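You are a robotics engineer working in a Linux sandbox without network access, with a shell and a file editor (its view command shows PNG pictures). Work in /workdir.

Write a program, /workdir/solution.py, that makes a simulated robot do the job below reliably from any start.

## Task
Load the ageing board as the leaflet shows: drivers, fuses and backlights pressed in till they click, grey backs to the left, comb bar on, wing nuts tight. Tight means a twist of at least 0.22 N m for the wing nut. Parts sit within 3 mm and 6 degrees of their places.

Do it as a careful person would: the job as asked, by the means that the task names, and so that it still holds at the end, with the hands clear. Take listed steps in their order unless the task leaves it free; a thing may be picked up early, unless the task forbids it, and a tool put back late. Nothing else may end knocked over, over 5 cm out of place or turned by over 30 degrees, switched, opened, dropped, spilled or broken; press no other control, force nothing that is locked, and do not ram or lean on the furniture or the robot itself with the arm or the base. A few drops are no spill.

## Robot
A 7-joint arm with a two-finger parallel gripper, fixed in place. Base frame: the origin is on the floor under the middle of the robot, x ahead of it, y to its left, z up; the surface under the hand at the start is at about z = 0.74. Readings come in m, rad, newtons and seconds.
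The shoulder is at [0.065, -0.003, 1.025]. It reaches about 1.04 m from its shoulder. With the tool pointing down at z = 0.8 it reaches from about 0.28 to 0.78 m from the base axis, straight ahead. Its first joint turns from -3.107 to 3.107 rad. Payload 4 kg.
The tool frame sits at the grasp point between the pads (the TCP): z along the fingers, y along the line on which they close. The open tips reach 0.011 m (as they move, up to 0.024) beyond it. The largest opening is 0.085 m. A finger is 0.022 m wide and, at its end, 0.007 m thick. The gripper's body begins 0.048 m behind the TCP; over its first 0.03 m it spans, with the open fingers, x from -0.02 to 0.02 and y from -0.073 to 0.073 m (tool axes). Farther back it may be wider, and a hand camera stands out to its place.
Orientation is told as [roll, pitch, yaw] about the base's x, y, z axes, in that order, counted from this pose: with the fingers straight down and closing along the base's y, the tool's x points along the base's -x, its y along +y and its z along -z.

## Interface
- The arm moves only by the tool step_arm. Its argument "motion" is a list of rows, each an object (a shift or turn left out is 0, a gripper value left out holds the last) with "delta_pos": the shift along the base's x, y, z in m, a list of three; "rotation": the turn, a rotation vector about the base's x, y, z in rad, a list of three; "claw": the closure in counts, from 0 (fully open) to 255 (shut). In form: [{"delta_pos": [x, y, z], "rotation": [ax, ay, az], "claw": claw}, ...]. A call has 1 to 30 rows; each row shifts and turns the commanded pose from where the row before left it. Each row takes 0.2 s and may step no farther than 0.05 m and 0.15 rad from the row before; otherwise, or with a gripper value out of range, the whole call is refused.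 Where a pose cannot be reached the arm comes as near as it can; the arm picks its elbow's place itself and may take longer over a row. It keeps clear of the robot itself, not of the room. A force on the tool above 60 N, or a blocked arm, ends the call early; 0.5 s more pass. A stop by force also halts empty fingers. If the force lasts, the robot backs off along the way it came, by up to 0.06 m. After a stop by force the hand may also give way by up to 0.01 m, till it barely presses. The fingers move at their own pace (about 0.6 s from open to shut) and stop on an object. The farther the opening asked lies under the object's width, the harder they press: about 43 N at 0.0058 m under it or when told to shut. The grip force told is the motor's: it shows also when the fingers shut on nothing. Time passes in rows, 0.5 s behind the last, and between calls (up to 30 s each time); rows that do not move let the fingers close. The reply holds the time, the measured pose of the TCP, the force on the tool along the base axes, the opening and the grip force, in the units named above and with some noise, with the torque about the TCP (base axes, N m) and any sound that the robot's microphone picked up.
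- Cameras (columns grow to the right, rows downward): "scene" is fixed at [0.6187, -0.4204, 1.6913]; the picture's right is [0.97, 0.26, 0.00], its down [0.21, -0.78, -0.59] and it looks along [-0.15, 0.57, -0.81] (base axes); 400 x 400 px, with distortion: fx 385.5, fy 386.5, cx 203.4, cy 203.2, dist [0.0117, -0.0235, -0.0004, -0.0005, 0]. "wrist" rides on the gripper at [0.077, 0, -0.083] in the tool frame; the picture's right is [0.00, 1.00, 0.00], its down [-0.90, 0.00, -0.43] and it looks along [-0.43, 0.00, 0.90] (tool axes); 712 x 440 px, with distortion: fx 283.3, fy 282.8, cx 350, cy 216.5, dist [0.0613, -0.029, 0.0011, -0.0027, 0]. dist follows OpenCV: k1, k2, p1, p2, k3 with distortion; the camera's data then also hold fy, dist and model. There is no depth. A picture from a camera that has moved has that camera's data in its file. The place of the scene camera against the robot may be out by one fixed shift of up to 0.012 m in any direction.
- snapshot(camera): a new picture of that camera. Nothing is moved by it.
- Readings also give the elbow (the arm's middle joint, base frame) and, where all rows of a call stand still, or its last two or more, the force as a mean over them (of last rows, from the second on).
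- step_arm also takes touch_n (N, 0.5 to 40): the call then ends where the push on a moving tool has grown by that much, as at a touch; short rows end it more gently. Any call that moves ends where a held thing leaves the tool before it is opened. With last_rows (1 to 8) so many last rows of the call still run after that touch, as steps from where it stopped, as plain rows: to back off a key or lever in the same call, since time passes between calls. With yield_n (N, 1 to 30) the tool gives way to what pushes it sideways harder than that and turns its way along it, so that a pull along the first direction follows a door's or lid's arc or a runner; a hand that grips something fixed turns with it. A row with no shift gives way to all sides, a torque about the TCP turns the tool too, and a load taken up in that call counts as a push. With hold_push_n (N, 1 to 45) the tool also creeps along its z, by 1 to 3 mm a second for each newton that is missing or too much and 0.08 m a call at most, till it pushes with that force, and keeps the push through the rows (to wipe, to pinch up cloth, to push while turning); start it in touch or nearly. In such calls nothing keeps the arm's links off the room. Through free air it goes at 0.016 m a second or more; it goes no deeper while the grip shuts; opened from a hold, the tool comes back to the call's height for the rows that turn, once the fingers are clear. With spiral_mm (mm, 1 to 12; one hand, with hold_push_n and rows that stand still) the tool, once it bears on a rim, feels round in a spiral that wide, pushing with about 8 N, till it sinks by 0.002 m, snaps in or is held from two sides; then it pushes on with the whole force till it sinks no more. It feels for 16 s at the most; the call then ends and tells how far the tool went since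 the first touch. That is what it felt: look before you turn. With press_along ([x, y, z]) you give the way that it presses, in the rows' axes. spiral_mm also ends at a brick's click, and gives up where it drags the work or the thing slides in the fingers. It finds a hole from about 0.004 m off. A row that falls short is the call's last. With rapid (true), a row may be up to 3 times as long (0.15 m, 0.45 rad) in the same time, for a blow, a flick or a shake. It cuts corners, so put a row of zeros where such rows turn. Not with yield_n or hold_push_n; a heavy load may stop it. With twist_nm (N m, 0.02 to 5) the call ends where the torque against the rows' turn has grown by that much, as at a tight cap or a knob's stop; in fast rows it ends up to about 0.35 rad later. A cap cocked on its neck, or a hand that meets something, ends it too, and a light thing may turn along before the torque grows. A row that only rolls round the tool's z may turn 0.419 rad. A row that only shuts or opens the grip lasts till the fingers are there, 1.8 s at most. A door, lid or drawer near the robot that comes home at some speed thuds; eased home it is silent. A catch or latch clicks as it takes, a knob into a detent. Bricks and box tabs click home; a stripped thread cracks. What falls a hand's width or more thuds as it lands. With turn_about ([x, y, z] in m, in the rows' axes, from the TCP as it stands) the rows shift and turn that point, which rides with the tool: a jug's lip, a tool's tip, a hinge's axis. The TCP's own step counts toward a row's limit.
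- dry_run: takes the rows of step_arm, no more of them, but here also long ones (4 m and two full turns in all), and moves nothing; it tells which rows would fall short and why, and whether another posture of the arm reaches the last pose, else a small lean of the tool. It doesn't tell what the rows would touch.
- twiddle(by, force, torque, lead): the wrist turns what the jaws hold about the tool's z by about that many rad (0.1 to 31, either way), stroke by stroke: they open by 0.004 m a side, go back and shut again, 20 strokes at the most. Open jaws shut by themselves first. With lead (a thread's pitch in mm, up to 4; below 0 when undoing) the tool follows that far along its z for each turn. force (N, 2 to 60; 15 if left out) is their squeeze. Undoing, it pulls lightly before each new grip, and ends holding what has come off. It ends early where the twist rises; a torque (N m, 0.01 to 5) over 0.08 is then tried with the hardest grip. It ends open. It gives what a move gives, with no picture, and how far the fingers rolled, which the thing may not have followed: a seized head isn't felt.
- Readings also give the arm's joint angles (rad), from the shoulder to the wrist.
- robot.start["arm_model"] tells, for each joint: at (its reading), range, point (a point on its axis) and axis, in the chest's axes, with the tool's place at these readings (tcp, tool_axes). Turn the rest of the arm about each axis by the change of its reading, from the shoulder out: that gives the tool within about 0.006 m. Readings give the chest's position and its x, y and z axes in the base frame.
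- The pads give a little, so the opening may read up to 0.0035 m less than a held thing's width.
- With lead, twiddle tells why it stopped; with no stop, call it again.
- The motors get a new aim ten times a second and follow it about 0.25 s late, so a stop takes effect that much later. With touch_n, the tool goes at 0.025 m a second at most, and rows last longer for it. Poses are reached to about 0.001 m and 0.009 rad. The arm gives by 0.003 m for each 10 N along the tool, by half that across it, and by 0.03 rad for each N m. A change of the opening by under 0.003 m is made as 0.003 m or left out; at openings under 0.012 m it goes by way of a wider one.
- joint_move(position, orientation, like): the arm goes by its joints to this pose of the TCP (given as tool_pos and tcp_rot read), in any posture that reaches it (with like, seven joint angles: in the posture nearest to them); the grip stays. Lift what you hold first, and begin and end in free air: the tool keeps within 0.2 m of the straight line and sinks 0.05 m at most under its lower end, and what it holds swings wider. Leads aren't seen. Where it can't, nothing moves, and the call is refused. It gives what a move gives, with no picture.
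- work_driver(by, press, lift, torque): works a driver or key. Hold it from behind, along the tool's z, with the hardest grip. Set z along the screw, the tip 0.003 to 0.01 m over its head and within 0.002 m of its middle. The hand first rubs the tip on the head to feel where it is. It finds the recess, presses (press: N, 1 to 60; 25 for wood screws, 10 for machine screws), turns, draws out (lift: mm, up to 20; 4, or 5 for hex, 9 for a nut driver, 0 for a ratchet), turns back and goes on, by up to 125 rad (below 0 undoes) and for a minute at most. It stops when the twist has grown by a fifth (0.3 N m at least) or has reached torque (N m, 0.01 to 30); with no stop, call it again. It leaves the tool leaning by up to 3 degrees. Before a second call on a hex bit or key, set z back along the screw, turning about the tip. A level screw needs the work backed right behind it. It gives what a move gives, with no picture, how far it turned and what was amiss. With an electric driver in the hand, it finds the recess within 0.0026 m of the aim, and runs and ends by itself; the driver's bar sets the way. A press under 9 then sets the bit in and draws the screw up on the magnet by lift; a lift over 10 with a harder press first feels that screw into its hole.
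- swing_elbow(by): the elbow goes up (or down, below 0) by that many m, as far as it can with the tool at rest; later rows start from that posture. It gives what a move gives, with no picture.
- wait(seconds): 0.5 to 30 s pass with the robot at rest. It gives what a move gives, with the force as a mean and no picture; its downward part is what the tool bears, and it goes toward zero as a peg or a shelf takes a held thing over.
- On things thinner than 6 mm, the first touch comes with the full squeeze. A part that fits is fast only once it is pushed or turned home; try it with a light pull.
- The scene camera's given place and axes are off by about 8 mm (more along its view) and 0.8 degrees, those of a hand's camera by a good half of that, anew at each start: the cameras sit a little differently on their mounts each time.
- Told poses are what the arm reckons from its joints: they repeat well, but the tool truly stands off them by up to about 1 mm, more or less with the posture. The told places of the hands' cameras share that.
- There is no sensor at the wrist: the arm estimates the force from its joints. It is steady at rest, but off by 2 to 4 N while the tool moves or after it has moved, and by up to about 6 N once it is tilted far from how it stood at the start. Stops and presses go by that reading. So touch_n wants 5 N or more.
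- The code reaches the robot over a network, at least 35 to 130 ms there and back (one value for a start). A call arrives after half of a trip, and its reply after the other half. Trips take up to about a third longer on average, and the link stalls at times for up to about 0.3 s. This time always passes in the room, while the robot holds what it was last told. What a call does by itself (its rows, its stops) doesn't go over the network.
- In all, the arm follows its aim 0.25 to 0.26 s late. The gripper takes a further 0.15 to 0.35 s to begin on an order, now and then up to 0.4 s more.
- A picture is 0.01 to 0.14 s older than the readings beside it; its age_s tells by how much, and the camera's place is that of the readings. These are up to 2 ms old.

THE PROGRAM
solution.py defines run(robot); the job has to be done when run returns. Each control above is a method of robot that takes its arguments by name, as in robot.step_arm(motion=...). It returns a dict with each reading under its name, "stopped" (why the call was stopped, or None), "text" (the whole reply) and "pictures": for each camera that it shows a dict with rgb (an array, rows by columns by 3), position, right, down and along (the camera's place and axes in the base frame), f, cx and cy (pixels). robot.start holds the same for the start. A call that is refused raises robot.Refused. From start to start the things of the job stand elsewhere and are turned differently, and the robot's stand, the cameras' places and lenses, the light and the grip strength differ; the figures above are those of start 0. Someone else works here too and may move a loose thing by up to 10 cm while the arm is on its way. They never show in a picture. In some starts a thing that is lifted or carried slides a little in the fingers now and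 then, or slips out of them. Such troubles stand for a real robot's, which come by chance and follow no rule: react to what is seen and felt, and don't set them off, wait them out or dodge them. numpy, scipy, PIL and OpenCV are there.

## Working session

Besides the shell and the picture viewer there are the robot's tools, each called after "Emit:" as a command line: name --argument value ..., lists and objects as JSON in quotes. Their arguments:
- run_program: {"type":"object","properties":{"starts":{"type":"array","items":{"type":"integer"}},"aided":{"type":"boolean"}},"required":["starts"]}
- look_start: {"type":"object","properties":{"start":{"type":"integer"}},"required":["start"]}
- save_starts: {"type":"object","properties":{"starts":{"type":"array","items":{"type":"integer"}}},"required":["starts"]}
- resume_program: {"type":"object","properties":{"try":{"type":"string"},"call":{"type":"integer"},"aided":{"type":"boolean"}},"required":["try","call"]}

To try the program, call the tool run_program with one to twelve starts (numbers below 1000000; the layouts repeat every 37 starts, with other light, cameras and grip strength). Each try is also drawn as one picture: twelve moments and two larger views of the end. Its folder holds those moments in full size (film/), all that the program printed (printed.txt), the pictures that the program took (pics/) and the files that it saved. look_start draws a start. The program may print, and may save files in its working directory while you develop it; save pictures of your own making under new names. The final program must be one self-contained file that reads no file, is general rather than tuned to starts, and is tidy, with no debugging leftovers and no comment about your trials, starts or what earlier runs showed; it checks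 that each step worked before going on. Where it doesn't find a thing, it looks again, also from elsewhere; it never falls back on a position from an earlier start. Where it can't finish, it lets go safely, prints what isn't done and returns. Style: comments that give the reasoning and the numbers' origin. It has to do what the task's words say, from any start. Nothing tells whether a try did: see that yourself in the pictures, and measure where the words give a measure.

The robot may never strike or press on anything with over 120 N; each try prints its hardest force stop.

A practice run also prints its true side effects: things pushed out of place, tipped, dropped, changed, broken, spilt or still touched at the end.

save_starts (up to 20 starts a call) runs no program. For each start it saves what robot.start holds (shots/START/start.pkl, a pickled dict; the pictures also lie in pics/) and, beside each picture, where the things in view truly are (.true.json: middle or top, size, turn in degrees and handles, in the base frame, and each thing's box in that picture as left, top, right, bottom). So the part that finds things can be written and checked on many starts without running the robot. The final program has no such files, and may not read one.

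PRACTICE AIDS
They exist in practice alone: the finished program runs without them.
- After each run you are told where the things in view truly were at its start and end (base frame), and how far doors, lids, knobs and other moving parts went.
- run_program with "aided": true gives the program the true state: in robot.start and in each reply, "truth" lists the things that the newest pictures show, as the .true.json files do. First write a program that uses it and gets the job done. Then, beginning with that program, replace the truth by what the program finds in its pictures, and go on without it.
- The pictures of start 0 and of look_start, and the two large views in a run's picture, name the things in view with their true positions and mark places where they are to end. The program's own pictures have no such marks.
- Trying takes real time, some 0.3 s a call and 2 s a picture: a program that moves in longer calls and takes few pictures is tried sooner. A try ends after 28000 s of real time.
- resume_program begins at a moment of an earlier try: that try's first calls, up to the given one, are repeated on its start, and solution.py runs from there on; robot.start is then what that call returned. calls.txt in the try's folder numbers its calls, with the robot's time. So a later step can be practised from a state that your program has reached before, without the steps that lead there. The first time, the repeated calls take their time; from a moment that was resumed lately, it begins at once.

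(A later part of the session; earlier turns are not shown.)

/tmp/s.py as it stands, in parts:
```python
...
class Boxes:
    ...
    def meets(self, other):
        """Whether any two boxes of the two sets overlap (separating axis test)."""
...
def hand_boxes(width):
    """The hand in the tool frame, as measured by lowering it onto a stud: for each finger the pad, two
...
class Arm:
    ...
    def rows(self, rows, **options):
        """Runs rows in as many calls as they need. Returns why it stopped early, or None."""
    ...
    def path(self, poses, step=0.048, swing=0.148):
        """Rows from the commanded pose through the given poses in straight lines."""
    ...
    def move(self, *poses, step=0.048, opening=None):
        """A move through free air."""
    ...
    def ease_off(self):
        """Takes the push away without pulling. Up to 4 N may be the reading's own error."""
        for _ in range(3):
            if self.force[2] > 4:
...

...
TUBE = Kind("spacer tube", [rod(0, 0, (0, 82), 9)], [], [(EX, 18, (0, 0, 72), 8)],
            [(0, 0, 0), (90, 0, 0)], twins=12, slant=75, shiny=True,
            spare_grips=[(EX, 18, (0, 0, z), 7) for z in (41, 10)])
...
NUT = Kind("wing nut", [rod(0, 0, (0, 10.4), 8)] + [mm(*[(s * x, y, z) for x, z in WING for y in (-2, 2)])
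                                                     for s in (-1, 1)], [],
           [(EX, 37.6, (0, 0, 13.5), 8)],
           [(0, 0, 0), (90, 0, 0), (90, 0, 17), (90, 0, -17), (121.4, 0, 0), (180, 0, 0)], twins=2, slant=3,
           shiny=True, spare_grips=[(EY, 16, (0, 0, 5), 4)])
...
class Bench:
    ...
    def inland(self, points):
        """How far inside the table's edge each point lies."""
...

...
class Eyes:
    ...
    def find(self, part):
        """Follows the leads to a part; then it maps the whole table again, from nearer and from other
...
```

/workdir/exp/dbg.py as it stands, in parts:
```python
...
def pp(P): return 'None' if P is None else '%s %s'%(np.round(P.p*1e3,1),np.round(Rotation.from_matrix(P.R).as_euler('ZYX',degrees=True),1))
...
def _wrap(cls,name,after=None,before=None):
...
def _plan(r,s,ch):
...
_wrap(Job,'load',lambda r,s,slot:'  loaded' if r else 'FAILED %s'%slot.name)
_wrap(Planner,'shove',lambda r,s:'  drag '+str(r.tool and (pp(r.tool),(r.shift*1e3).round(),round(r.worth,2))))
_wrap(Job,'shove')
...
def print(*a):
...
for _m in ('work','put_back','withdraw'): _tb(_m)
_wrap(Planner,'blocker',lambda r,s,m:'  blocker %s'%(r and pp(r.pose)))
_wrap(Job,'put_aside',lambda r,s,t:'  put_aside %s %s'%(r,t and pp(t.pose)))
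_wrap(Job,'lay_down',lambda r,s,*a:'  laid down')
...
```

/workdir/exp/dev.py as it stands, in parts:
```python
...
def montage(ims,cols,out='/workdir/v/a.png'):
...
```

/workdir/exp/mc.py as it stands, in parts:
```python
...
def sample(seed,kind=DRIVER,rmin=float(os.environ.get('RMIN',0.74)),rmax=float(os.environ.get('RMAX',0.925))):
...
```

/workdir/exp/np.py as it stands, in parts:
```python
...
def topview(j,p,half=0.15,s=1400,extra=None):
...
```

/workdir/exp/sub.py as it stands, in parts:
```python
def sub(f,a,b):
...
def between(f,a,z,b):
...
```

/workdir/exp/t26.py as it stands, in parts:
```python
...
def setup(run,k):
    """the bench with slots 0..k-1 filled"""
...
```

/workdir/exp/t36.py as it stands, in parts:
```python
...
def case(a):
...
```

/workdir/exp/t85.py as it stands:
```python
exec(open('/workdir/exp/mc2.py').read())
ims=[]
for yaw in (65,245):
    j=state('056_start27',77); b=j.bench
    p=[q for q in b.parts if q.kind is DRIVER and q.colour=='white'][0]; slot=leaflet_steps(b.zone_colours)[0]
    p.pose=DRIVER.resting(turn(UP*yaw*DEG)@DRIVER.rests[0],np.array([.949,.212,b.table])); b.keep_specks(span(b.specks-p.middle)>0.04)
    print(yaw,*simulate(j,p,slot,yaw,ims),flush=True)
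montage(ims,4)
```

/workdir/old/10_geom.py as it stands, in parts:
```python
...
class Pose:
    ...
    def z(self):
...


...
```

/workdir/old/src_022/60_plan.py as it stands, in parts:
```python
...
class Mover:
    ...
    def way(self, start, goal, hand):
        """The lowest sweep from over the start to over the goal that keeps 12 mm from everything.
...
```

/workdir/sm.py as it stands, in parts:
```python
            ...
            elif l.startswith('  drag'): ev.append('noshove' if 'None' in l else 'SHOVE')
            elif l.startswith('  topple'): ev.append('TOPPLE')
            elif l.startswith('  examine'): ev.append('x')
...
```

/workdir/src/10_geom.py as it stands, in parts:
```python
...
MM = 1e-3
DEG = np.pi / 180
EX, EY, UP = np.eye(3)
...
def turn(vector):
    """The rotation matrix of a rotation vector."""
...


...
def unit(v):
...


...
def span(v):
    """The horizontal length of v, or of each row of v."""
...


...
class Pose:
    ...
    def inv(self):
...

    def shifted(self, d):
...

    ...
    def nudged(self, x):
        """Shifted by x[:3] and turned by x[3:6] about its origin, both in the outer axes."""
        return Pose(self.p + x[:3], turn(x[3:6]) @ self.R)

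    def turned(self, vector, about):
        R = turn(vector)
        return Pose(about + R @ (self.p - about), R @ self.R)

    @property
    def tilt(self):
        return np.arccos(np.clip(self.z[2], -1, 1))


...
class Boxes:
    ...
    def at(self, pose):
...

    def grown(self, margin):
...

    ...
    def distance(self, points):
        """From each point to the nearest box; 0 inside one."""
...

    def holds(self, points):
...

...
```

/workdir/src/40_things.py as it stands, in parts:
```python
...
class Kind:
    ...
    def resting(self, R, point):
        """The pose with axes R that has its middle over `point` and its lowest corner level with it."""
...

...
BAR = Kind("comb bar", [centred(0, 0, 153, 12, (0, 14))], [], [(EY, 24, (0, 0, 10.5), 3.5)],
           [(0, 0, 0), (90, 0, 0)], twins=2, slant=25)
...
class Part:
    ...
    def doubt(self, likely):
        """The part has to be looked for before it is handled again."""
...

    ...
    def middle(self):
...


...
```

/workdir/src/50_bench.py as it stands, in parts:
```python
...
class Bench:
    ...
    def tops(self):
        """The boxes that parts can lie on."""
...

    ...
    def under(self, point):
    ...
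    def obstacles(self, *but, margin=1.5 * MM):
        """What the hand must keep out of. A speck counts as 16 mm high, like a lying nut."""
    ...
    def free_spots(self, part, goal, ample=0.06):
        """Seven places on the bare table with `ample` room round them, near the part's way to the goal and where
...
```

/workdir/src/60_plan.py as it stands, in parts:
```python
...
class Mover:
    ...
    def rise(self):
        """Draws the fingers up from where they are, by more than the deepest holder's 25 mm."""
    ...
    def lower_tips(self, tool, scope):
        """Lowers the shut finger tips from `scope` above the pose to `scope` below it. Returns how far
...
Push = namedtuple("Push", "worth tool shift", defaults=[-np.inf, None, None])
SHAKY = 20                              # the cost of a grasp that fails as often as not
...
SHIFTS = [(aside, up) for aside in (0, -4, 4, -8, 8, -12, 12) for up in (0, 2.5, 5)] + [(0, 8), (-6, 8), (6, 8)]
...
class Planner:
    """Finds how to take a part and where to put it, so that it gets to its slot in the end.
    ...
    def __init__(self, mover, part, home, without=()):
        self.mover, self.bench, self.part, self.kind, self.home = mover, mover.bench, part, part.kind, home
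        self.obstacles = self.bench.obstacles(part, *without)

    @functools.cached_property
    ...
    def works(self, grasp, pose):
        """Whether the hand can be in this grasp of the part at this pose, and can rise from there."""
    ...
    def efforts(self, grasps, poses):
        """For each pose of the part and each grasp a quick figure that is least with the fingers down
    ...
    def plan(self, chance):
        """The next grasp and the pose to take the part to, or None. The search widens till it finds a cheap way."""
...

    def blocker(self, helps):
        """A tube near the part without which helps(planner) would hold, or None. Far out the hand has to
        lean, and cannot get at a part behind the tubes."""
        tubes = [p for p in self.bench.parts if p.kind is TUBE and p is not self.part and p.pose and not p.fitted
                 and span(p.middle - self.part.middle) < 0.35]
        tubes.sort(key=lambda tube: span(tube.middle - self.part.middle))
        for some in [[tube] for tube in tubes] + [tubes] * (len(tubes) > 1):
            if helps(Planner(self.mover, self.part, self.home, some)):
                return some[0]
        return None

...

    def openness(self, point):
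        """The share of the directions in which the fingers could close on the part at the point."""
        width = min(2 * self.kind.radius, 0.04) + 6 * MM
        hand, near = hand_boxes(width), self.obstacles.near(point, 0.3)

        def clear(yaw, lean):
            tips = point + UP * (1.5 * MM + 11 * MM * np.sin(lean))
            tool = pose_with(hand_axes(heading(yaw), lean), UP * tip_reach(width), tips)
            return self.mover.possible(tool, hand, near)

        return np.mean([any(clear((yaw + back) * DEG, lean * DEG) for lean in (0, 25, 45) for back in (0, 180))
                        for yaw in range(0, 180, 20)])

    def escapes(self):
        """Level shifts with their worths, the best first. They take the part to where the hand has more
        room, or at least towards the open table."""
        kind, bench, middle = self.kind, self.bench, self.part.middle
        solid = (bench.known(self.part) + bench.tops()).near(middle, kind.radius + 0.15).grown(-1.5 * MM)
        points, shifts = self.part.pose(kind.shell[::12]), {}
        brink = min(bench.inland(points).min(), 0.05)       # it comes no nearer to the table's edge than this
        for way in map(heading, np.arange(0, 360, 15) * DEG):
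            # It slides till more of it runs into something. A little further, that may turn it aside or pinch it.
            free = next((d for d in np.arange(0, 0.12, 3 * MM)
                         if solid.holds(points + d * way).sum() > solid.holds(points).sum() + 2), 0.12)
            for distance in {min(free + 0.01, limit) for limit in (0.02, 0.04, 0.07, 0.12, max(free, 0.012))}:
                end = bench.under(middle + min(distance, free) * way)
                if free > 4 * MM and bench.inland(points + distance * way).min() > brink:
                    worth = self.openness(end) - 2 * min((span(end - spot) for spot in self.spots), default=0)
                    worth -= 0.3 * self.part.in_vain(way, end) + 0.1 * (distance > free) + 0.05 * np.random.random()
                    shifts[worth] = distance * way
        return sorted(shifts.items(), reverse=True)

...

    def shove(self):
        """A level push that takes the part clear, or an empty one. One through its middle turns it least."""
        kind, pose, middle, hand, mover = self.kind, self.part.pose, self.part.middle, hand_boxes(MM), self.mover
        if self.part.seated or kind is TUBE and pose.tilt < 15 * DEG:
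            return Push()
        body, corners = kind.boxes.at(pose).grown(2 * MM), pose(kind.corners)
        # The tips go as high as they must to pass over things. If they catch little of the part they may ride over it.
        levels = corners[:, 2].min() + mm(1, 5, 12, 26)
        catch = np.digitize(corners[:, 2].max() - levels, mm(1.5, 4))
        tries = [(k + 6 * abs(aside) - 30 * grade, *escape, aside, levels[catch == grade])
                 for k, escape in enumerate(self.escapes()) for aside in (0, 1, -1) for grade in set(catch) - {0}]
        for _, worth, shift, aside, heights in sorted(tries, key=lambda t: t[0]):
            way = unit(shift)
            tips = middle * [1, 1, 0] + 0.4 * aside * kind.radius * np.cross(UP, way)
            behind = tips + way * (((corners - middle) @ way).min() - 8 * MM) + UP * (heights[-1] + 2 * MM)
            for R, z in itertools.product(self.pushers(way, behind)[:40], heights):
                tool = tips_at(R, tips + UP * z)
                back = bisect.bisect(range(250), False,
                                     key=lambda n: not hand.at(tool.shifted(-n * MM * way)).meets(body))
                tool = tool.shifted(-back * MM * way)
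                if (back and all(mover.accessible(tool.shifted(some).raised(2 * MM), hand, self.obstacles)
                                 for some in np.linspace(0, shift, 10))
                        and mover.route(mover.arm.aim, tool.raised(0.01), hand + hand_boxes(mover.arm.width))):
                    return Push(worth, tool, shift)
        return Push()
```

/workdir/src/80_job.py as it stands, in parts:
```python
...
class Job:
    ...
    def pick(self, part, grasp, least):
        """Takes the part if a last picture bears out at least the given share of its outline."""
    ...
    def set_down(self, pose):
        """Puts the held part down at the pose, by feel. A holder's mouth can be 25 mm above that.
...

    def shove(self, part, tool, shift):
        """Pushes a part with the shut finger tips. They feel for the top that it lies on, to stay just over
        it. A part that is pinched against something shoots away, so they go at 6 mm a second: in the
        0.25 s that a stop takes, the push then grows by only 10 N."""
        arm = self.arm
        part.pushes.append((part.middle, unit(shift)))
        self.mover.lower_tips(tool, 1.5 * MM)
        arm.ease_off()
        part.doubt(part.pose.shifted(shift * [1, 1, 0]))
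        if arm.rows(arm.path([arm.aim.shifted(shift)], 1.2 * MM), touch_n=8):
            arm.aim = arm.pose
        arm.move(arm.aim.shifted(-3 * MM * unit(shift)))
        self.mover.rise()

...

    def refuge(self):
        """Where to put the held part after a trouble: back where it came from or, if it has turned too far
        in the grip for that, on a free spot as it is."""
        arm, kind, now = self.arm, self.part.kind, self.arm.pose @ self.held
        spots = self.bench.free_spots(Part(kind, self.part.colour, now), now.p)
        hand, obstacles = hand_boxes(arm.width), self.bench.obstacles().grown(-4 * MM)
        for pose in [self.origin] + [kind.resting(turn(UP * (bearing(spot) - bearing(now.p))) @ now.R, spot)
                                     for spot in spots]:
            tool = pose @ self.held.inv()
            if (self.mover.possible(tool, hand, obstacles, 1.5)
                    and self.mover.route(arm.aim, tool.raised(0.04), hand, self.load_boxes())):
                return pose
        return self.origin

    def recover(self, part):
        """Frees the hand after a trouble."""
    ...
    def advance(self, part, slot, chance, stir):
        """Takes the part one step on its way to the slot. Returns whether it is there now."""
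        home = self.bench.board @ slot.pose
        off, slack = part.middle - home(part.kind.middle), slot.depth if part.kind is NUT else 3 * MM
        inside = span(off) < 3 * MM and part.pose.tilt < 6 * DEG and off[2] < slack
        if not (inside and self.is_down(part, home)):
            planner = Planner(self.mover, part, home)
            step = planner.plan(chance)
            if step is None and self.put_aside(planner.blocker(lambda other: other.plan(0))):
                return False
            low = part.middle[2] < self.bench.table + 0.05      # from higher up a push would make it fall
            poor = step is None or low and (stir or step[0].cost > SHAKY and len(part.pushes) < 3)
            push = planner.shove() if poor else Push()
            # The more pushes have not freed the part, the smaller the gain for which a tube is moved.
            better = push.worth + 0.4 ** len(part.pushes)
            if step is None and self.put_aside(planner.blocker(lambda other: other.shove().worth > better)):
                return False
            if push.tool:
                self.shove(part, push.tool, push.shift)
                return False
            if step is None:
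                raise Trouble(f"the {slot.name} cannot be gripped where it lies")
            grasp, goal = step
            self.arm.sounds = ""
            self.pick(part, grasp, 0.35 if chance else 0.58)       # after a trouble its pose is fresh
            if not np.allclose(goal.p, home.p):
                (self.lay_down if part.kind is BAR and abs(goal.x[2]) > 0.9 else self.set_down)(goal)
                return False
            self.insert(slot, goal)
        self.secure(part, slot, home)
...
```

View /workdir/v/a.png

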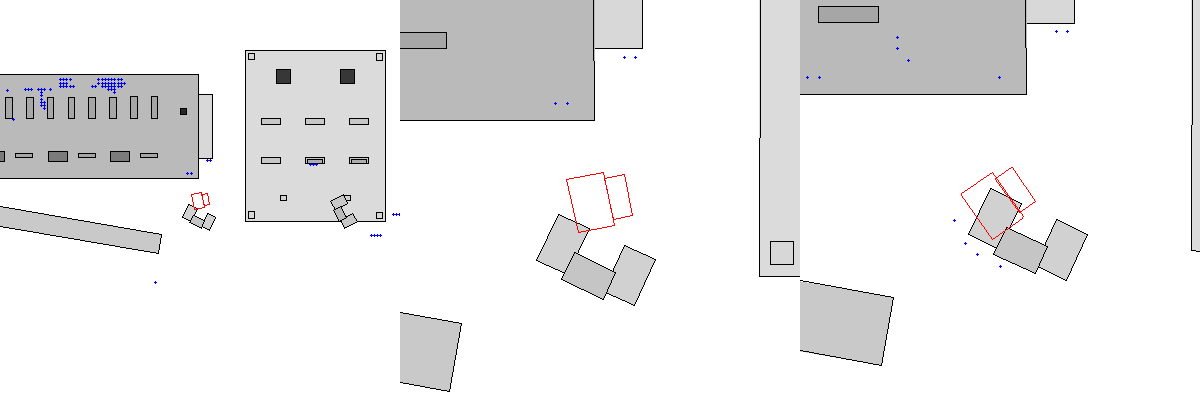

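```bash
cd /workdir && grep -n "def " src/50_bench.py; sed -n '/def placed/,/def heaps/p' src/50_bench.py | head -150
```

```text
11:def colour_scores(rgb):
17:def lamp_colour(rgb):
21:def shared_out(rgbs):
27:def colours_at(views, points, screens):
37:def colour_at(views, points, screens=Boxes.around()):
44:def centred_bar(views, pose, screens):
54:def grooved_bar(views, pose, screens):
64:def disc(diameter):
68:def grid(frame, half_x, half_y, cell):
74:def coverage(views, points, test):
87:def find_patch(cover, points, inside, outside, yaws):
108:def with_rim(solid):
113:def groups(points, radius):
129:    def __init__(self):
138:    def find_board(self, views):
150:    def find_rim(self, views):
158:    def find_surroundings(self, views):
179:    def fit_surroundings(self, views, reaches):
190:    def calibrate(self, views, height_error):
193:        def place(x, k):
207:    def read_cards(self, views):
220:    def take_stock(self, views):
231:    def inland(self, points):
235:    def tops(self):
239:    def height_under(self, points):
246:    def under(self, point):
249:    def laid_flat(self, kind, pose):
258:    def placed(self, *but):
262:    def known(self, *but):
267:    def layer(self, height):
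271:    def obstacles(self, *but, margin=1.5 * MM):
281:    def strangeness(self, view, px, covers):
297:    def evidence(self, view, part):
313:    def support(self, views, images, part, pose):
333:    def glimpses(self, views, images, part, point):
345:    def tumbled(views, images, kind, spots):
348:        def covered(p, R):
365:    def map_specks(self, views, frame, half_x, half_y):
387:    def keep_specks(self, which):
390:    def enter(self, part, pose, views):
398:    def heaps(self, part):
403:    def empty_holders(self, part):
411:    def free_spots(self, part, goal, ample=0.06):
    def placed(self, *but):
        """The boxes of the parts whose places are known, but for some."""
        return Boxes.join(p.kind.boxes.at(p.pose) for p in self.parts if p.pose and p not in but)

    def known(self, *but):
        """The boxes of everything recognised that stands on the tops, but for some parts."""
        return Boxes.join([BOARD.fittings.at(self.board), PLATE.fittings.at(self.plate), RACK.fittings.at(self.rack),
                           LEAFLET_BOXES.at(self.leaflet), self.placed(*but)])

    def layer(self, height):
        """A box over the whole table, so many mm high."""
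        return Boxes.around(box((-2000, 2000), (-2000, 2000), (-50, height))).at(flat_pose(UP * self.table))

    def obstacles(self, *but, margin=1.5 * MM):
        """What the hand must keep out of. A speck counts as 16 mm high, like a lying nut."""
        if self.leaflet is None:
            return self.layer(280)      # until the leaflet is found, it may be anywhere
        low = self.specks[self.specks[:, 2] < self.table + 0.01]        # those on the board are mostly glare
        specks = Boxes(low + 8 * MM * UP, np.tile(np.eye(3), (len(low), 1, 1)), np.tile(mm(1, 1, 8), (len(low), 1)))
        return (self.layer(0) + self.tops()).grown(0.3 * MM) + (self.known(*but) + specks).grown(margin)

    # Finding loose things.

    def strangeness(self, view, px, covers):
        """For a table of pixels: how far the view's colour there is from that of the bare top in any
        light (NaN where `covers` are in the way), that colour, and whether the top is the board's print."""
        top = np.zeros_like(view.filled)
        view.paint(top, [np.insert(self.rim.points[self.rim.vertices], 2, self.table, axis=1)], 1)
        view.paint(top, self.tops().corners()[:2], 2, rim=4)
        view.paint(top, self.tops().corners()[2:], 0)
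        view.paint(top, [self.board(PRINT)], 3)
        view.paint(top, (covers + view.hand).corners(), 0)
        top = view.sample(px, top * view.filled, cv2.INTER_NEAREST)
        rgb = view.sample(px, view.rgb)
        off = [np.linalg.norm(rgb - np.clip(rgb @ bare / (bare @ bare), 0, 1.35)[..., None] * bare, axis=2)
               for bare in (TABLE_COLOUR, BROWN, PRINT_GREEN)]       # shadows darken without limit
        # An edge of a brown plate shows a mixture of the two colours.
        return np.choose(top, [np.nan, *off, np.abs(rgb @ unit(np.cross(TABLE_COLOUR, BROWN)))]), rgb, top == 3

    def evidence(self, view, part):
        """A picture of the evidence for the part: 1 where its colour shows and no known thing accounts for
        that, -1 where a bare top shows, and in between where the part could be behind something."""
        image, px = np.full(view.shape, -1, np.float32), np.dstack(np.indices(view.shape)[::-1])
        view.paint(image, self.known().corners(), -0.3, rim=-0.3)
        for colour in sorted(part.colours, key="white".__ne__):
            covers = [p.kind.boxes.at(p.pose) for p in self.parts if p.pose and colour in p.colours]
            covers += [Boxes.around(s).at(self.board) for s, c in zip(STRIPES, self.zone_colours) if c == colour]
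            covers += [BOARD.fittings[len(SOCKETS):].at(self.board)] * (colour == "white")
            off, rgb, _ = self.strangeness(view, px, Boxes.join(covers + [LEAFLET_BOXES.at(self.leaflet)]))
            image[np.isnan(off) & (image < 0)] = 0
            # Glare turns a colour towards white, so each colour but white is given a lead.
            scores = colour_scores(rgb) + 0.03 * (np.array(list(PAINTS)) == colour) * (colour != "white")
            image[(off > self.STRANGE) & (scores.argmax(-1) == list(PAINTS).index(colour))] = 1
        return cv2.GaussianBlur(image, (0, 0), 1)

    def support(self, views, images, part, pose):
        """The mean evidence on the part's body in this pose, over what the views would show of it.
        It is -1 for a pose that is sunk into a top or into another part, or hangs in the air. It also
        falls towards that if less than a fifth would show: so little fits some edge nearly anywhere."""
        kind, known, corners = part.kind, self.known(part).near(pose.p, 0.2), pose(part.kind.corners)
        clearance, boxes = (corners[:, 2] - self.table).min(), kind.boxes.at(pose)
        if (clearance < -3.5 * MM or self.tops().grown(-3.5 * MM).holds(corners).any()
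                or boxes.grown(-4 * MM).meets(self.placed(part).grown(-4 * MM))
                or clearance > 3 * MM and not boxes.grown(3 * MM).meets(known + self.tops())):
            return -1.0
        points, total, shown, whole = pose(kind.skin), 0.0, 1.0, 0.0
        for view, image in zip(views, images):
            px = view.pixels(points)
            weights = kind.showing(kind.normals @ pose.R.T, unit(view.pose.p - pose.p))
            whole += weights.sum()
            weights *= view.sees(px) & ~blocked(view.pose.p, points, (view.hand + known).planes())
            total, shown = total + weights @ view.sample(px[None], image)[0], shown + weights.sum()
        lacking = max(0, whole / 5 - shown)
        return (total - lacking) / (shown + lacking)

    def glimpses(self, views, images, part, point):
        """Groups of spots in the room round the point that show the part's colour in all the views."""
        spots = (grid(flat_pose([*point[:2], self.table]), 0.12, 0.12, 3 * MM).reshape(-1, 1, 3)
                 + np.arange(0, 0.12, 3 * MM)[:, None] * UP)
        odds = np.mean([view.sample(view.pixels(spots), image) for view, image in zip(views, images)], axis=0)
        odds *= (odds > 0.5) & (self.inland(spots) > 0) & (spots[..., 2] >= self.height_under(spots[:, 0])[:, None])
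        if np.count_nonzero(odds) < 4:
            return []
        spots = np.random.default_rng(0).choice(spots.reshape(-1, 3), 1000, p=(odds ** 6).ravel() / (odds ** 6).sum())
        return [group for group in groups(spots, part.kind.radius + 3 * MM) if len(group) > 10]

    @staticmethod
    def tumbled(views, images, kind, spots):
        """Poses at any tilt, best first, in which the part's body covers the most evidence in all views.
        Each starts with some point of it on one of the spots, and climbs from there by random steps."""
        def covered(p, R):
            points, normals = p[:, None] + (kind.skin - kind.middle) @ R.swapaxes(1, 2), kind.normals @ R.swapaxes(1, 2)
            return sum((kind.showing(normals, unit(view.pose.p - spots[0]))
                        * view.sample(view.pixels(points), image)).sum(1) for view, image in zip(views, images))

        chance = np.random.default_rng(0)
        R = Rotation.from_quat(chance.normal(size=(160, 4))).as_matrix()
        p = chance.choice(spots, len(R)) - np.einsum("nij,nj->ni", R, chance.choice(kind.skin, len(R)) - kind.middle)
        score = covered(p, R)
        for scale in np.geomspace(1, 0.05, 200):
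            step = scale * chance.normal(size=(len(p), 6)) * chance.random((len(p), 1))
            q, S = p + 0.4 * kind.radius * step[:, :3], Rotation.from_rotvec(step[:, 3:]).as_matrix() @ R
            new = covered(q, S)
            gain = new > score
            p[gain], R[gain], score[gain] = q[gain], S[gain], new[gain]
        return [pose_with(R[k], kind.middle, p[k]) for k in np.argsort(-score)]

    def map_specks(self, views, frame, half_x, half_y):
        """Renews the specks in a rectangle. Glare wanders from view to view and things do not,
        so a cell holds something only if it looks strange in over two thirds of the views of it."""
        points = grid(frame, half_x, half_y, self.CELL)
        points[..., 2] = self.height_under(points.reshape(-1, 3)).reshape(points.shape[:2])
        covers = self.known() + Boxes.around(*STRIPES).at(self.board)
        off, rgb, on_print = map(np.array, zip(*(self.strangeness(view, view.pixels(points + 7 * MM * UP), covers)
                                                 for view in views)))
        off[on_print != (points[..., 2] > self.table + 15 * MM)] = np.nan
        count = (~np.isnan(off)).sum(0)
        seen = (count >= 2) & (self.inland(points) > 0)
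        pick = np.argsort(off, axis=0)[(count // 3,) + tuple(np.indices(count.shape))]       # NaN sorts last
        off = np.where(seen, np.take_along_axis(off, pick[None], 0)[0], 0).astype(np.float32)
        # What glare is left is wider than any part.
        strange = cv2.morphologyEx(off, cv2.MORPH_TOPHAT, disc(48 * MM / self.CELL)) > self.STRANGE
        rows, cols = (2 * k for k in np.nonzero(strange[::2, ::2]))
        cells = np.rint((frame.inv()(self.specks)[:, :2] + [half_x, half_y]) / self.CELL).astype(int)
        within = ((cells >= 0) & (cells < seen.shape[::-1])).all(1)
        self.keep_specks(~(within & seen[cells[:, 1] * within, cells[:, 0] * within]))
        self.specks = np.vstack([self.specks, points[rows, cols]])
        self.speck_colours = np.append(self.speck_colours, colour_scores(rgb[pick[rows, cols], rows, cols]).argmax(1))

    def keep_specks(self, which):
        self.specks, self.speck_colours = self.specks[which], self.speck_colours[which]

    def enter(self, part, pose, views):
        """Notes where the views have shown a part. It explains the specks that it covers in two of them, with
        a 7 mm fringe of blur. If it is propped up, these lie under and behind it."""
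        part.pose, part.measured = pose, True
        cover = part.kind.boxes.at(pose).grown(7 * MM).planes()
        covered = sum(blocked(view.pose.p, self.specks + 7 * MM * UP, cover) for view in views)
        self.keep_specks(covered < min(2, len(views)))

    def heaps(self, part):
```

```bash
cd /workdir && sed -n '/def empty_holders/,$p' src/50_bench.py; cat exp/mc.py; cat rs.sh; cat exp/x_stop.py; ls exp/*.py | grep -v "/t[0-9]"
```

```text
    def empty_holders(self, part):
        """The poses in which the part could stand in a holder."""
        poses = {FUSE: [self.plate @ pose for pose in FUSE_SEATS],
                 CARD: [self.rack @ pose @ side for pose in CARD_SEATS for side in EITHER_WAY]}
        others = self.placed(part).grown(2 * MM)
        return [pose for pose in poses.get(part.kind, ())
                if not any(part.kind.boxes.at(pose.raised(height)).meets(others) for height in (0, 0.012, 0.024))]

    def free_spots(self, part, goal, ample=0.06):
        """Seven places on the bare table with `ample` room round them, near the part's way to the goal and where
        the arm moves most freely, 0.58 m from its base."""
        points = grid(flat_pose(UP * self.table), 0.8, 0.8, 0.02).reshape(-1, 3)
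        points = points[(np.abs(span(points) - 0.58) < 0.2) & (self.inland(points) > part.kind.radius + 0.05)]
        room = np.minimum((self.known(part) + self.tops()).distance(points),
                          span(points[:, None] - self.specks).min(1, initial=1)) - part.kind.radius
        worth = (np.minimum(room, ample) - 0.15 * np.abs(span(points) - 0.58)
                 - 0.04 * (span(points - part.middle) + span(points - goal)))
        spots = []
        for k in np.argsort(-worth):
            if room[k] > 0.012 and len(spots) < 7 and all(span(points[k] - spot) > 0.09 for spot in spots):
                spots.append(points[k])
        return spots
import os
quiet=1
exec(open('/workdir/exp/t36.py').read())
RUNS=os.environ['RUNS'].split() if 'RUNS' in os.environ else ['032_start%d'%s for s in (114,118,121,125,127,129)]
def sample(seed,kind=DRIVER,rmin=float(os.environ.get('RMIN',0.74)),rmax=float(os.environ.get('RMAX',0.925))):
    rng=np.random.default_rng(seed)
    j,p,slot=setup(RUNS[seed%len(RUNS)],int(rng.integers(3)) if kind is DRIVER else 18+int(rng.integers(2))); b=j.bench
    b.keep_specks(np.zeros(len(b.specks),bool))
    while True:
        q=b.plate.p+np.append(rng.uniform(-0.27,0.27,2),0)
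        if span(q-b.plate.p)>0.27 or not rmin<span(q)<rmax: continue
        R=turn(UP*rng.uniform(0,6.28))@(DRIVER.rests[int(rng.random()<0.15)] if kind is DRIVER else NUT.rests[rng.choice([1,2])])
        P=kind.resting(R,b.under(q))
        if kind.boxes.at(P).grown(-0.5*MM).meets(b.known(p)+b.tops()) or b.inland(q[None])[0]<0.03: continue
        p.pose=P; p.measured=True; return j,p,slot
def anyg(j,p,slot,shifts=SHIFTS):
    b=j.bench; P=Planner(j.mover,p,b.board@slot.pose)
    return any(P.works(g,p.pose) for sh in (SHIFTS[:1],shifts[1:]) for g in grasps_of(p.kind,p.pose,b.under(p.middle)[2],p.kind.grips+p.kind.spare_grips,sh))
def skewed(j,p,slot,offs,shifts=SHIFTS[:1]+SHIFTS[-4:-3]):
    P0=p.pose
    try:
        for a in offs:
            p.pose=P0.turned(UP*a*DEG,p.middle)
            if anyg(j,p,slot,shifts): return abs(a)
    finally: p.pose=P0
def notubes(j,p,slot,f):
    T=[(t,t.pose) for t in j.bench.parts if t.kind is TUBE]
    for t,_ in T: t.pose=None
    r=f()
    for t,P in T: t.pose=P
    return r
if sys.argv[0].endswith('mc.py'):
  for seed in range(int(sys.argv[1]),int(sys.argv[2])):
    j,p,slot=sample(seed)
    if anyg(j,p,slot): print(seed,'ok',flush=True); continue
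    offs=(10,-10,20,-20,30,-30,45)
    print(seed,'r=%.3f'%span(p.middle),(j.bench.plate.inv()(p.middle)[:2]*1e3).round(),'skew',skewed(j,p,slot,offs),'notubes',notubes(j,p,slot,lambda:anyg(j,p,slot)),'both',notubes(j,p,slot,lambda:skewed(j,p,slot,(0,)+offs)),flush=True)
#!/bin/sh
# rs.sh RUN N [x,y,z of the lost part] [extra files]: build for resuming
cd /workdir; r=$1; n=$2; l=$3; shift; shift; shift
echo "RES=('$r',$n${l:+,($l)})" > exp/_res.py; ./mk.sh exp/_res.py exp/resume.py "$@"
# stop the job at the first tube
_adv9=Job.advance
def _adv92(self,part,slot,chance,stir):
    if part.kind is TUBE: raise KeyboardInterrupt
    return _adv9(self,part,slot,chance,stir)
Job.advance=_adv92
_w9=Job.work
def _w92(s):
    try: _w9(s)
    except KeyboardInterrupt: pass
Job.work=_w92
exp/_j.py
exp/_res.py
exp/ba.py
exp/cases.py
exp/check.py
exp/clicks.py
exp/cmp.py
exp/dbg.py
exp/dev.py
exp/dims.py
exp/dims2.py
exp/drop.py
exp/e2.py
exp/e3.py
exp/e4.py
exp/e5.py
exp/e6.py
exp/e_peck.py
exp/e_prof.py
exp/ins.py
exp/juggle.py
exp/leaf.py
exp/lib0.py
exp/lint.py
exp/mc.py
exp/mc2.py
exp/mc3.py
exp/mc4.py
exp/mc5.py
exp/np.py
exp/nutfit.py
exp/nutstat.py
exp/picks.py
exp/rect.py
exp/res.py
exp/resume.py
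exp/shares.py
exp/shv.py
exp/slips.py
exp/sub.py
exp/tq.py
exp/tq2.py
exp/x1.py
exp/x2.py
exp/x3.py
exp/x4.py
exp/x5.py
exp/x_side.py
exp/x_stop.py
exp/x_stop2.py
```

```bash
cd /workdir && grep -n "def distance" -A8 src/10_geom.py; cat > /tmp/e.py <<'EOF'
exec(open('/workdir/exp/sub.py').read())
f='src/60_plan.py'
between(f,'''    def blocker(self, helps):''','''    def openness''','''    # Where a part cannot be gripped, it is pushed, or what is in the way is put aside.

    def blockers(self, worth):
        """The loose parts without which this one could be pushed with more than that worth, or gripped,
        which is worth 1. The hand may have to lean, so a tall part is in its way from further off."""
        near = [other for other in self.bench.loose(self.part)
                if other.gap(self.part.pose(self.kind.corners)) < 0.04 + 7 * (other.middle[2] - self.bench.table)]
        for some in [[other] for other in near] + [near] * (len(near) > 1):
            planner = Planner(self.mover, self.part, self.home, some)
            if worth < 1 and (planner.shove(worth).tool or planner.plan(0)):
                yield from some

    def aside(self):
        """A sound grasp, and a pose to take the part to as it lies, with room for the hand all round; or None."""
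        kind, pose = self.kind, self.part.pose
        grasps = [grasp for grasp in self.grasps(kind.grips + kind.spare_grips, SHIFTS, 0) if grasp.cost < SHAKY]
        for spot in self.bench.free_spots(self.part, self.part.middle, 0.1) if grasps else ():
            ends = [kind.resting(turn(UP * yaw * DEG) @ pose.R, spot) for yaw in range(0, 360, 30)]
            costs = self.efforts(grasps, ends) + self.efforts(grasps, [pose]) + [grasp.cost for grasp in grasps]
            for k, g in zip(*np.unravel_index(np.argsort(costs, None), costs.shape)):
                if np.isfinite(costs[k, g]) and self.works(grasps[g], ends[k]):
                    return grasps[g], ends[k]
        return None

''')
sub(f,'''        self.obstacles = self.bench.obstacles(part, *without)
''','''        self.obstacles, self.known = self.bench.obstacles(part, *without), self.bench.known(part, *without)
''')
sub(f,"solid = (bench.known(self.part) + bench.tops())","solid = (self.known + bench.tops())")
sub(f,'''    def shove(self):
        """A level push that takes the part clear, or an empty one. One through its middle turns it least."""''','''    def shove(self, least=-np.inf):
        """A level push that is worth more than `least`, or an empty one. One through the middle turns a part least."""''')
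sub(f,'''        tries = [(k + 6 * abs(aside) - 30 * grade, *escape, aside, levels[catch == grade])
                 for k, escape in enumerate(self.escapes()) for aside in (0, 1, -1) for grade in set(catch) - {0}]''','''        tries = [(k + 6 * abs(aside) - 30 * grade, worth, shift, aside, levels[catch == grade])
                 for k, (worth, shift) in enumerate(self.escapes()) if worth > least
                 for aside in (0, 1, -1) for grade in set(catch) - {0}]''')
f='src/50_bench.py'
sub(f,'''    def known(self, *but):''','''    def loose(self, part):
        """The other parts that lie or stand loose in known places, the nearest first."""
        return sorted((p for p in self.parts if p.pose and not (p is part or p.fitted or p.seated)),
                      key=lambda p: p.gap(part.middle[None]))

    def known(self, *but):''')
f='src/40_things.py'
sub(f,'''    @property
    def colours(self):''','''    def gap(self, points):
        """Its level distance from the nearest of the points."""
        return self.kind.boxes.at(self.pose).distance(points).min()

    @property
    def colours(self):''')
f='src/80_job.py'
between(f,'''    def shove(self, part, tool, shift):''','''    def refuge''','''    def shove(self, part, push):
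        """Pushes a part with the shut finger tips, and looks again at any other that it may have run into.
        The tips feel for the top that it lies on, to stay just over it. A part that is pinched shoots
        away, so they go at 6 mm a second: in the 0.25 s that a stop takes, the push then grows by only 10 N."""
        arm, track = self.arm, part.middle + np.linspace(0, push.shift, 10)
        nudged = [other for other in self.bench.loose(part) if other.gap(track) < part.kind.radius]
        part.pushes.append((part.middle, unit(push.shift)))
        self.mover.lower_tips(push.tool, 1.5 * MM)
        arm.ease_off()
        part.doubt(part.pose.shifted(push.shift))
        if arm.rows(arm.path([arm.aim.shifted(push.shift)], 1.2 * MM), touch_n=8):
            arm.aim = arm.pose
        arm.move(arm.aim.shifted(-3 * MM * unit(push.shift)))
        self.mover.rise()
        for other in nudged:
            other.doubt(other.pose)
            self.eyes.find(other)

    def put_aside(self, part):
        """Takes a part that is in the way to a free spot, or else pushes it. Returns whether there was a way."""
        planner = Planner(self.mover, part, part.pose)
        try:
            if step := planner.aside():
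                self.pick(part, step[0], 0.58)
                self.set_down(step[1])
            elif (push := planner.shove()).tool:
                self.shove(part, push)
            else:
                return False
        except Trouble:
            self.recover(part)
        self.eyes.find(part)
        return True

''')
between(f,'''            if step is None and self.put_aside(planner.blocker(lambda other: other.plan(0))):''','''            if step is None:
                raise''','''            low = part.middle[2] < self.bench.table + 0.05      # from higher up a push would make it fall
            poor = step is None or low and (stir or step[0].cost > SHAKY and len(part.pushes) < 3)
            push = planner.shove() if poor else Push()
            # The more pushes have not freed the part, the smaller the gain for which another one is moved.
            gain = 0.15 + 0.4 * 0.4 ** len(part.pushes)
            if step is None and any(map(self.put_aside, planner.blockers(push.worth + gain))):
                return False
            if push.tool:
                self.shove(part, push)
                return False
''')
f='exp/dbg.py'
sub(f,"_wrap(Planner,'blocker',lambda r,s,m:'  blocker %s'%(r and pp(r.pose)))\n","_wrap(Planner,'aside',lambda r,s:_plan(r,s,0).replace('plan','aside'))\n")
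sub(f,"_wrap(Job,'put_aside',lambda r,s,t:'  put_aside %s %s'%(r,t and pp(t.pose)))","_wrap(Job,'put_aside',lambda r,s,t:'  put_aside %s %s'%(r,pp(t.pose)),before=lambda s,t:'  blocker %s %s'%(t.kind.name,pp(t.pose)))")
sub(f,"_wrap(Planner,'shove',lambda r,s:'  drag '+","_wrap(Planner,'shove',lambda r,s,*a:('  try-drag ' if a else '  drag ')+")
sub('sm.py',"            elif l.startswith('  topple')","            elif l.startswith('  blocker'): ev.append('ASIDE-'+l.split()[1])\n            elif l.startswith('  topple')")
EOF
python /tmp/e.py; awk 'length>120{print FILENAME":"FNR}' src/*.py; cat > exp/mc2.py <<'EOF'
exec(open('/workdir/exp/mc.py').read())
def slide(b,p,d,rng):
    p.pushes.append((p.middle,unit(d.shift)))
    solid=(b.known(p)+b.tops()); w=unit(d.shift); L=np.linalg.norm(d.shift)*rng.uniform(0.6,1); da=rng.uniform(-30,30)*DEG*(p.kind is not BAR)
    for k in range(int(L/MM)):
        q=p.pose.shifted(w*MM).turned(UP*da*MM/L,p.middle)
        if solid.grown(-0.5*MM).holds(q(p.kind.shell[::6])).sum()>solid.grown(-0.5*MM).holds(p.pose(p.kind.shell[::6])).sum(): break
        p.pose=q
    p.pose=p.kind.resting(p.pose.R,b.under(p.middle))
    return 'push%s/%.0f/w%.2f'%((d.shift[:2]*1e3).round(),np.arccos(-d.tool.z[2])/DEG,d.worth)
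def simulate(j,p,slot,seed,ims=None,W=0.25):
    rng=np.random.default_rng(seed); b=j.bench; out=[]; HOME[0]=b.board@slot.pose; t=time.time()
    def put_aside(o):
        P=Planner(j.mover,o,o.pose)
        if step:=P.aside(): o.pose=step[1]; out.append('LIFT-%s%s'%(o.kind.name,(b.board.inv()(o.middle)[:2]*1e3).round()))
        elif (d:=P.shove()).tool: out.append('SHOVE-%s-%s'%(o.kind.name,slide(b,o,d,rng)))
        else: out.append('stuck-'+o.kind.name); return False
        return True
    end='LOOP'
    for _ in range(8):
        P=Planner(j.mover,p,HOME[0])
        if P.plan(0): end='PLAN'; break
        d=P.shove()
        if ims is not None: ims.append(topview(j,p,W,150/W,d.tool and p.kind.boxes.at(p.pose.shifted(d.shift))+hand_boxes(MM)[[0,4,9]].at(d.tool)))
        if any(map(put_aside,P.blockers(d.worth+0.15+0.4*0.4**len(p.pushes)))): continue
        if not d.tool: end='STUCK'; break
        out.append(slide(b,p,d,rng))
    return out+[end]+['(%.0fs)'%(time.time()-t)]
if sys.argv[0].endswith('mc2.py'):
  ims=[]
  for seed in map(int,sys.argv[1:]):
    j,p,slot=sample(seed); print(seed,'r=%.3f'%span(p.middle),*simulate(j,p,slot,seed,ims),flush=True)
  if ims: montage(ims[:20],5)
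EOF
cat > exp/t87.py <<'EOF'
# t87.py run:n ... chains for logged cases
exec(open('/workdir/exp/mc2.py').read())
ims=[]
for a in sys.argv[1:]:
    print(a,*simulate(*case(a),0,ims,0.12),flush=True)
if ims: montage(ims[:20],5)
EOF
(python exp/t85.py > /tmp/a0.txt 2>&1 & python exp/t87.py 060s69:223 060s69:243 060s69:323 058s27:758 > /tmp/a1.txt 2>&1; wait); cat /tmp/a0.txt /tmp/a1.txt
```

```text
186:    def distance(self, points):
187-        """From each point to the nearest box; 0 inside one."""
188-        local = np.einsum("nij,mni->mnj", self.R, points[:, None] - self.p)
189-        return np.linalg.norm(np.maximum(np.abs(local) - self.half, 0), axis=2).min(1, initial=np.inf)
190-
191-    def holds(self, points):
192-        return self.distance(points) == 0
193-
194-    def near(self, point, radius):
65 push[-19.  -5.]/48/w-0.73 LIFT-spacer tube[-547. -132.] push[  -0. -120.]/48/w-0.32 PLAN (92s)
245 push[-19.  -5.]/48/w-0.73 LIFT-spacer tube[-547. -132.] push[  -0. -120.]/48/w-0.32 PLAN (92s)
060s69:223 LIFT-wing nut[-550. -150.] PLAN (17s)
060s69:243 SHOVE-wing nut-push[ -60. -104.]/24/w0.47 SHOVE-wing nut-push[ 16. -61.]/36/w0.42 PLAN (123s)
060s69:323 SHOVE-wing nut-push[ -60. -104.]/24/w0.48 push[ -0. -20.]/0/w0.28 push[-10. -17.]/12/w0.36 PLAN (99s)
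058s27:758 LIFT-wing nut[ 104. -160.] PLAN (18s)
```

```bash
cd /workdir && sed -i 's/"""Its level distance from the nearest of the points."""/"""Its distance from the nearest of the points."""/' src/40_things.py; export RUNS="060_start61 060_start63 060_start65 060_start66 060_start67 060_start68 059_start71"; (timeout 560 python exp/mc2.py $(seq 0 2 58) > /tmp/a0.txt 2>&1 & timeout 560 python exp/mc2.py $(seq 1 2 59) > /tmp/a1.txt 2>&1; wait); cat /tmp/a0.txt /tmp/a1.txt | wc -l; cat /tmp/a0.txt /tmp/a1.txt | grep -v "[0-9] PLAN" ; cat /tmp/a0.txt /tmp/a1.txt | grep "push" | cut -c1-200
```

```text
60
0 r=0.845 LIFT-spacer tube[-546.  -44.] PLAN (38s)
6 r=0.880 LIFT-spacer tube[-548.  -96.] LIFT-spacer tube[ 145. -138.] PLAN (43s)
8 r=0.792 LIFT-spacer tube[-546. -138.] PLAN (25s)
22 r=0.815 LIFT-spacer tube[-546. -138.] PLAN (21s)
48 r=0.853 LIFT-spacer tube[-548.  -96.] PLAN (42s)
50 r=0.917 LIFT-spacer tube[-546. -138.] PLAN (24s)
31 r=0.775 LIFT-spacer tube[ 522. -138.] PLAN (29s)
43 r=0.923 LIFT-spacer tube[-546. -138.] PLAN (28s)
26 r=0.839 LIFT-spacer tube[-546. -116.] push[-68. -18.]/24/w0.82 PLAN (32s)
38 r=0.846 push[-61. -35.]/24/w-0.06 PLAN (37s)
13 r=0.790 push[-60. 104.]/12/w0.85 PLAN (21s)
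33 r=0.869 push[-10. -39.]/36/w0.22 PLAN (28s)
51 r=0.891 push[ -60. -104.]/36/w0.47 PLAN (12s)
```

```bash
cd /workdir && grep -n "def setup" -A14 exp/t26.py; cat > exp/mc6.py <<'EOF'
# mc6.py a b: parts dropped near their way to the board, lying flat
exec(open('/workdir/exp/mc2.py').read())
RUNS=['060_start%d'%s for s in (61,62,63,65,66,67,68,69,70,109)]+['059_start71']
ims=[]
for seed in (range(int(sys.argv[1]),int(sys.argv[2]),2) if sys.argv[1]!='s' else map(int,sys.argv[2:])):
    rng=np.random.default_rng(seed)
    j,p,slot=setup(RUNS[seed%len(RUNS)],int(rng.choice([0,1,2,3,4,5,3,4,5,6,9,12,14,15,16,18,19,18,19]))); b=j.bench
    if p.pose is None: continue
    home=(b.board@slot.pose).p
    while True:
        q=p.middle+(home-p.middle)*rng.uniform(0,0.9)+np.append(rng.normal(0,0.04,2),0)
        P=p.kind.resting(turn(UP*rng.uniform(0,6.28))@p.kind.rests[rng.choice([0,2,3,4]) if p.kind is NUT else int(p.kind is TUBE)],b.under(q))
        if p.kind.boxes.at(P).grown(-(2.5 if p.kind is NUT else 0.3)*MM).meets(b.known(p)+b.tops()) or b.inland(q[None])[0]<0.03: continue
        break
    p.pose=P; p.measured=True
    print(seed,slot.name,'r=%.3f'%span(p.middle),(b.board.inv()(p.middle)*1e3).round(),*simulate(j,p,slot,seed,ims if sys.argv[1]=='s' else None,0.12),flush=True)
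if ims: montage(ims[:20],5)
EOF
(timeout 570 python exp/mc6.py 0 200 > /tmp/a0.txt 2>&1 & timeout 570 python exp/mc6.py 1 200 > /tmp/a1.txt 2>&1; wait); cat /tmp/a0.txt /tmp/a1.txt | wc -l; cat /tmp/a0.txt /tmp/a1.txt | grep -E "push|LIFT|STUCK|LOOP|rror" | cut -c1-250
```

```text
8:def setup(run,k):
9-    """the bench with slots 0..k-1 filled"""
10-    n=77 if run=='056_start27' else [int(l.split('#')[1].split()[0]) for l in open(f'/workdir/runs/{run}/log.txt').read().split('== white driver')[1].split('\n') if 'picture' in l][0]
11-    j=state(run,n); b=j.bench; slots=leaflet_steps(b.zone_colours)
12-    for s in slots[:k+1]:
13-        p=[p for p in b.parts if (p.kind,p.colour,p.fitted)==(s.kind,s.colour,False)][0]
14-        if s is not slots[k]: p.pose=b.board@s.pose; p.fitted=True
15-    return j,p,slots[k]
16-def chain(j,p,slot):
17-    out=[]; b=j.bench; HOME[0]=b.board@slot.pose
18-    for _ in range(5):
19-        t=time.time(); r=Planner(j.mover,p,b.board@slot.pose).plan(0); out.append('%s (%.0fs)'%(show(r,p),time.time()-t))
20-        if not r or 'HOME' in out[-1]: break
21-        R=r[1].R
22-        if p.kind is NUT and r[1].tilt<0.5: R=turn(UP*bearing(r[1].x))
110
12 orange backlight 1 r=0.556 [-140.   65.    2.] push[  60. -104.]/12/w0.92 PLAN (16s)
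54 fuse of the orange zone r=0.791 [223.  43. -14.] LIFT-spacer tube[-548.  -68.] push[ 31. -18.]/24/w0.31 push[10. -6.]/12/w0.32 LIFT-spacer tube[ 145. -138.] LIFT-wing nut[ 202. -166.] LIFT-spacer tube[ 131. -124.] LIFT-spacer tube[ 131. -124.] LIF
56 fuse of the white zone r=0.517 [101. -14.   2.] push[-10. -39.]/12/w0.16 PLAN (27s)
66 left wing nut r=0.510 [-17. -86. -15.] push[ -0. -40.]/36/w0.92 PLAN (13s)
88 white backlight 1 r=0.514 [-156.  -34.    1.] push[-10. -17.]/12/w0.24 PLAN (12s)
92 fuse of the orange zone r=0.700 [299. -15. -15.] push[ 85. -85.]/12/w0.54 push[ -60. -104.]/36/w0.91 PLAN (16s)
5 orange backlight 3 r=0.778 [-178.  134.  -20.] push[-85.  85.]/12/w0.19 push[-12.   3.]/24/w0.22 push[-60. 104.]/24/w0.21 push[-104.   60.]/24/w0.33 push[-32.   9.]/24/w0.38 push[-116.  -31.]/24/w0.70 push[-35.  20.]/24/w0.43 push[-85. -85.]/36/w0.
7 left wing nut r=0.472 [-47. -19.   8.] STUCK (39s)
29 left wing nut r=0.436 [ 30. -61.  10.] push[  -0. -120.]/12/w0.09 PLAN (13s)
31 green backlight 1 r=0.753 [-176.  129.  -19.] push[ 20. -35.]/12/w0.94 PLAN (8s)
37 fuse of the white zone r=0.543 [ 10. -59.   2.] push[ 85. -85.]/12/w0.40 PLAN (32s)
45 left wing nut r=0.453 [ 38. -59.   8.] push[ -31. -116.]/36/w0.20 push[-28.  28.]/48/w0.88 PLAN (27s)
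63 fuse of the orange zone r=0.580 [ 81. -88. -19.] push[-68.  18.]/36/w0.97 PLAN (15s)
65 fuse of the white zone r=0.694 [185. -51. -19.] push[-104.  -60.]/0/w0.98 PLAN (12s)
71 right wing nut r=0.675 [243. -58.  -9.] push[-116.   31.]/24/w0.93 PLAN (16s)
73 left wing nut r=0.413 [ 66. -94. -14.] push[-20. -35.]/36/w0.44 PLAN (13s)
85 left spacer tube r=0.741 [-80. 101. -12.] push[-10.  17.]/0/w0.89 PLAN (15s)
89 right wing nut r=0.586 [186.  21. -14.] push[116. -31.]/24/w0.91 PLAN (15s)
99 right wing nut r=0.645 [170. -50. -14.] push[-12.  -3.]/12/w-0.20 push[20.  0.]/48/w-0.13 push[-10. -17.]/24/w-0.05 push[-68. -18.]/48/w0.90 push[-68. -18.]/48/w0.91 push[-68. -18.]/48/w0.02 push[ 28. -28.]/36/w-0.04 PLAN (69s)
101 fuse of the orange zone r=0.721 [271.  -4. -15.] push[-55. -55.]/0/w0.80 push[  5. -17.]/0/w0.17 push[-36. -21.]/12/w0.79 PLAN (30s)
119 fuse of the orange zone r=0.533 [170. -70. -20.] push[-68. -18.]/24/w0.96 PLAN (13s)
```

```bash
cd /workdir && grep -h "^54 " /tmp/a0.txt; python exp/mc6.py s 54 7 | cut -c1-500
```

```text
54 fuse of the orange zone r=0.791 [223.  43. -14.] LIFT-spacer tube[-548.  -68.] push[ 31. -18.]/24/w0.31 push[10. -6.]/12/w0.32 LIFT-spacer tube[ 145. -138.] LIFT-wing nut[ 202. -166.] LIFT-spacer tube[ 131. -124.] LIFT-spacer tube[ 131. -124.] LIFT-spacer tube[ 131. -124.] LOOP (184s)
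54 fuse of the orange zone r=0.791 [223.  43. -14.] LIFT-spacer tube[-548.  -68.] push[ 31. -18.]/24/w0.34 push[10. -6.]/12/w0.32 push[  0. 120.]/24/w0.30 PLAN (93s)
7 left wing nut r=0.472 [-47. -19.   8.] STUCK (40s)
```

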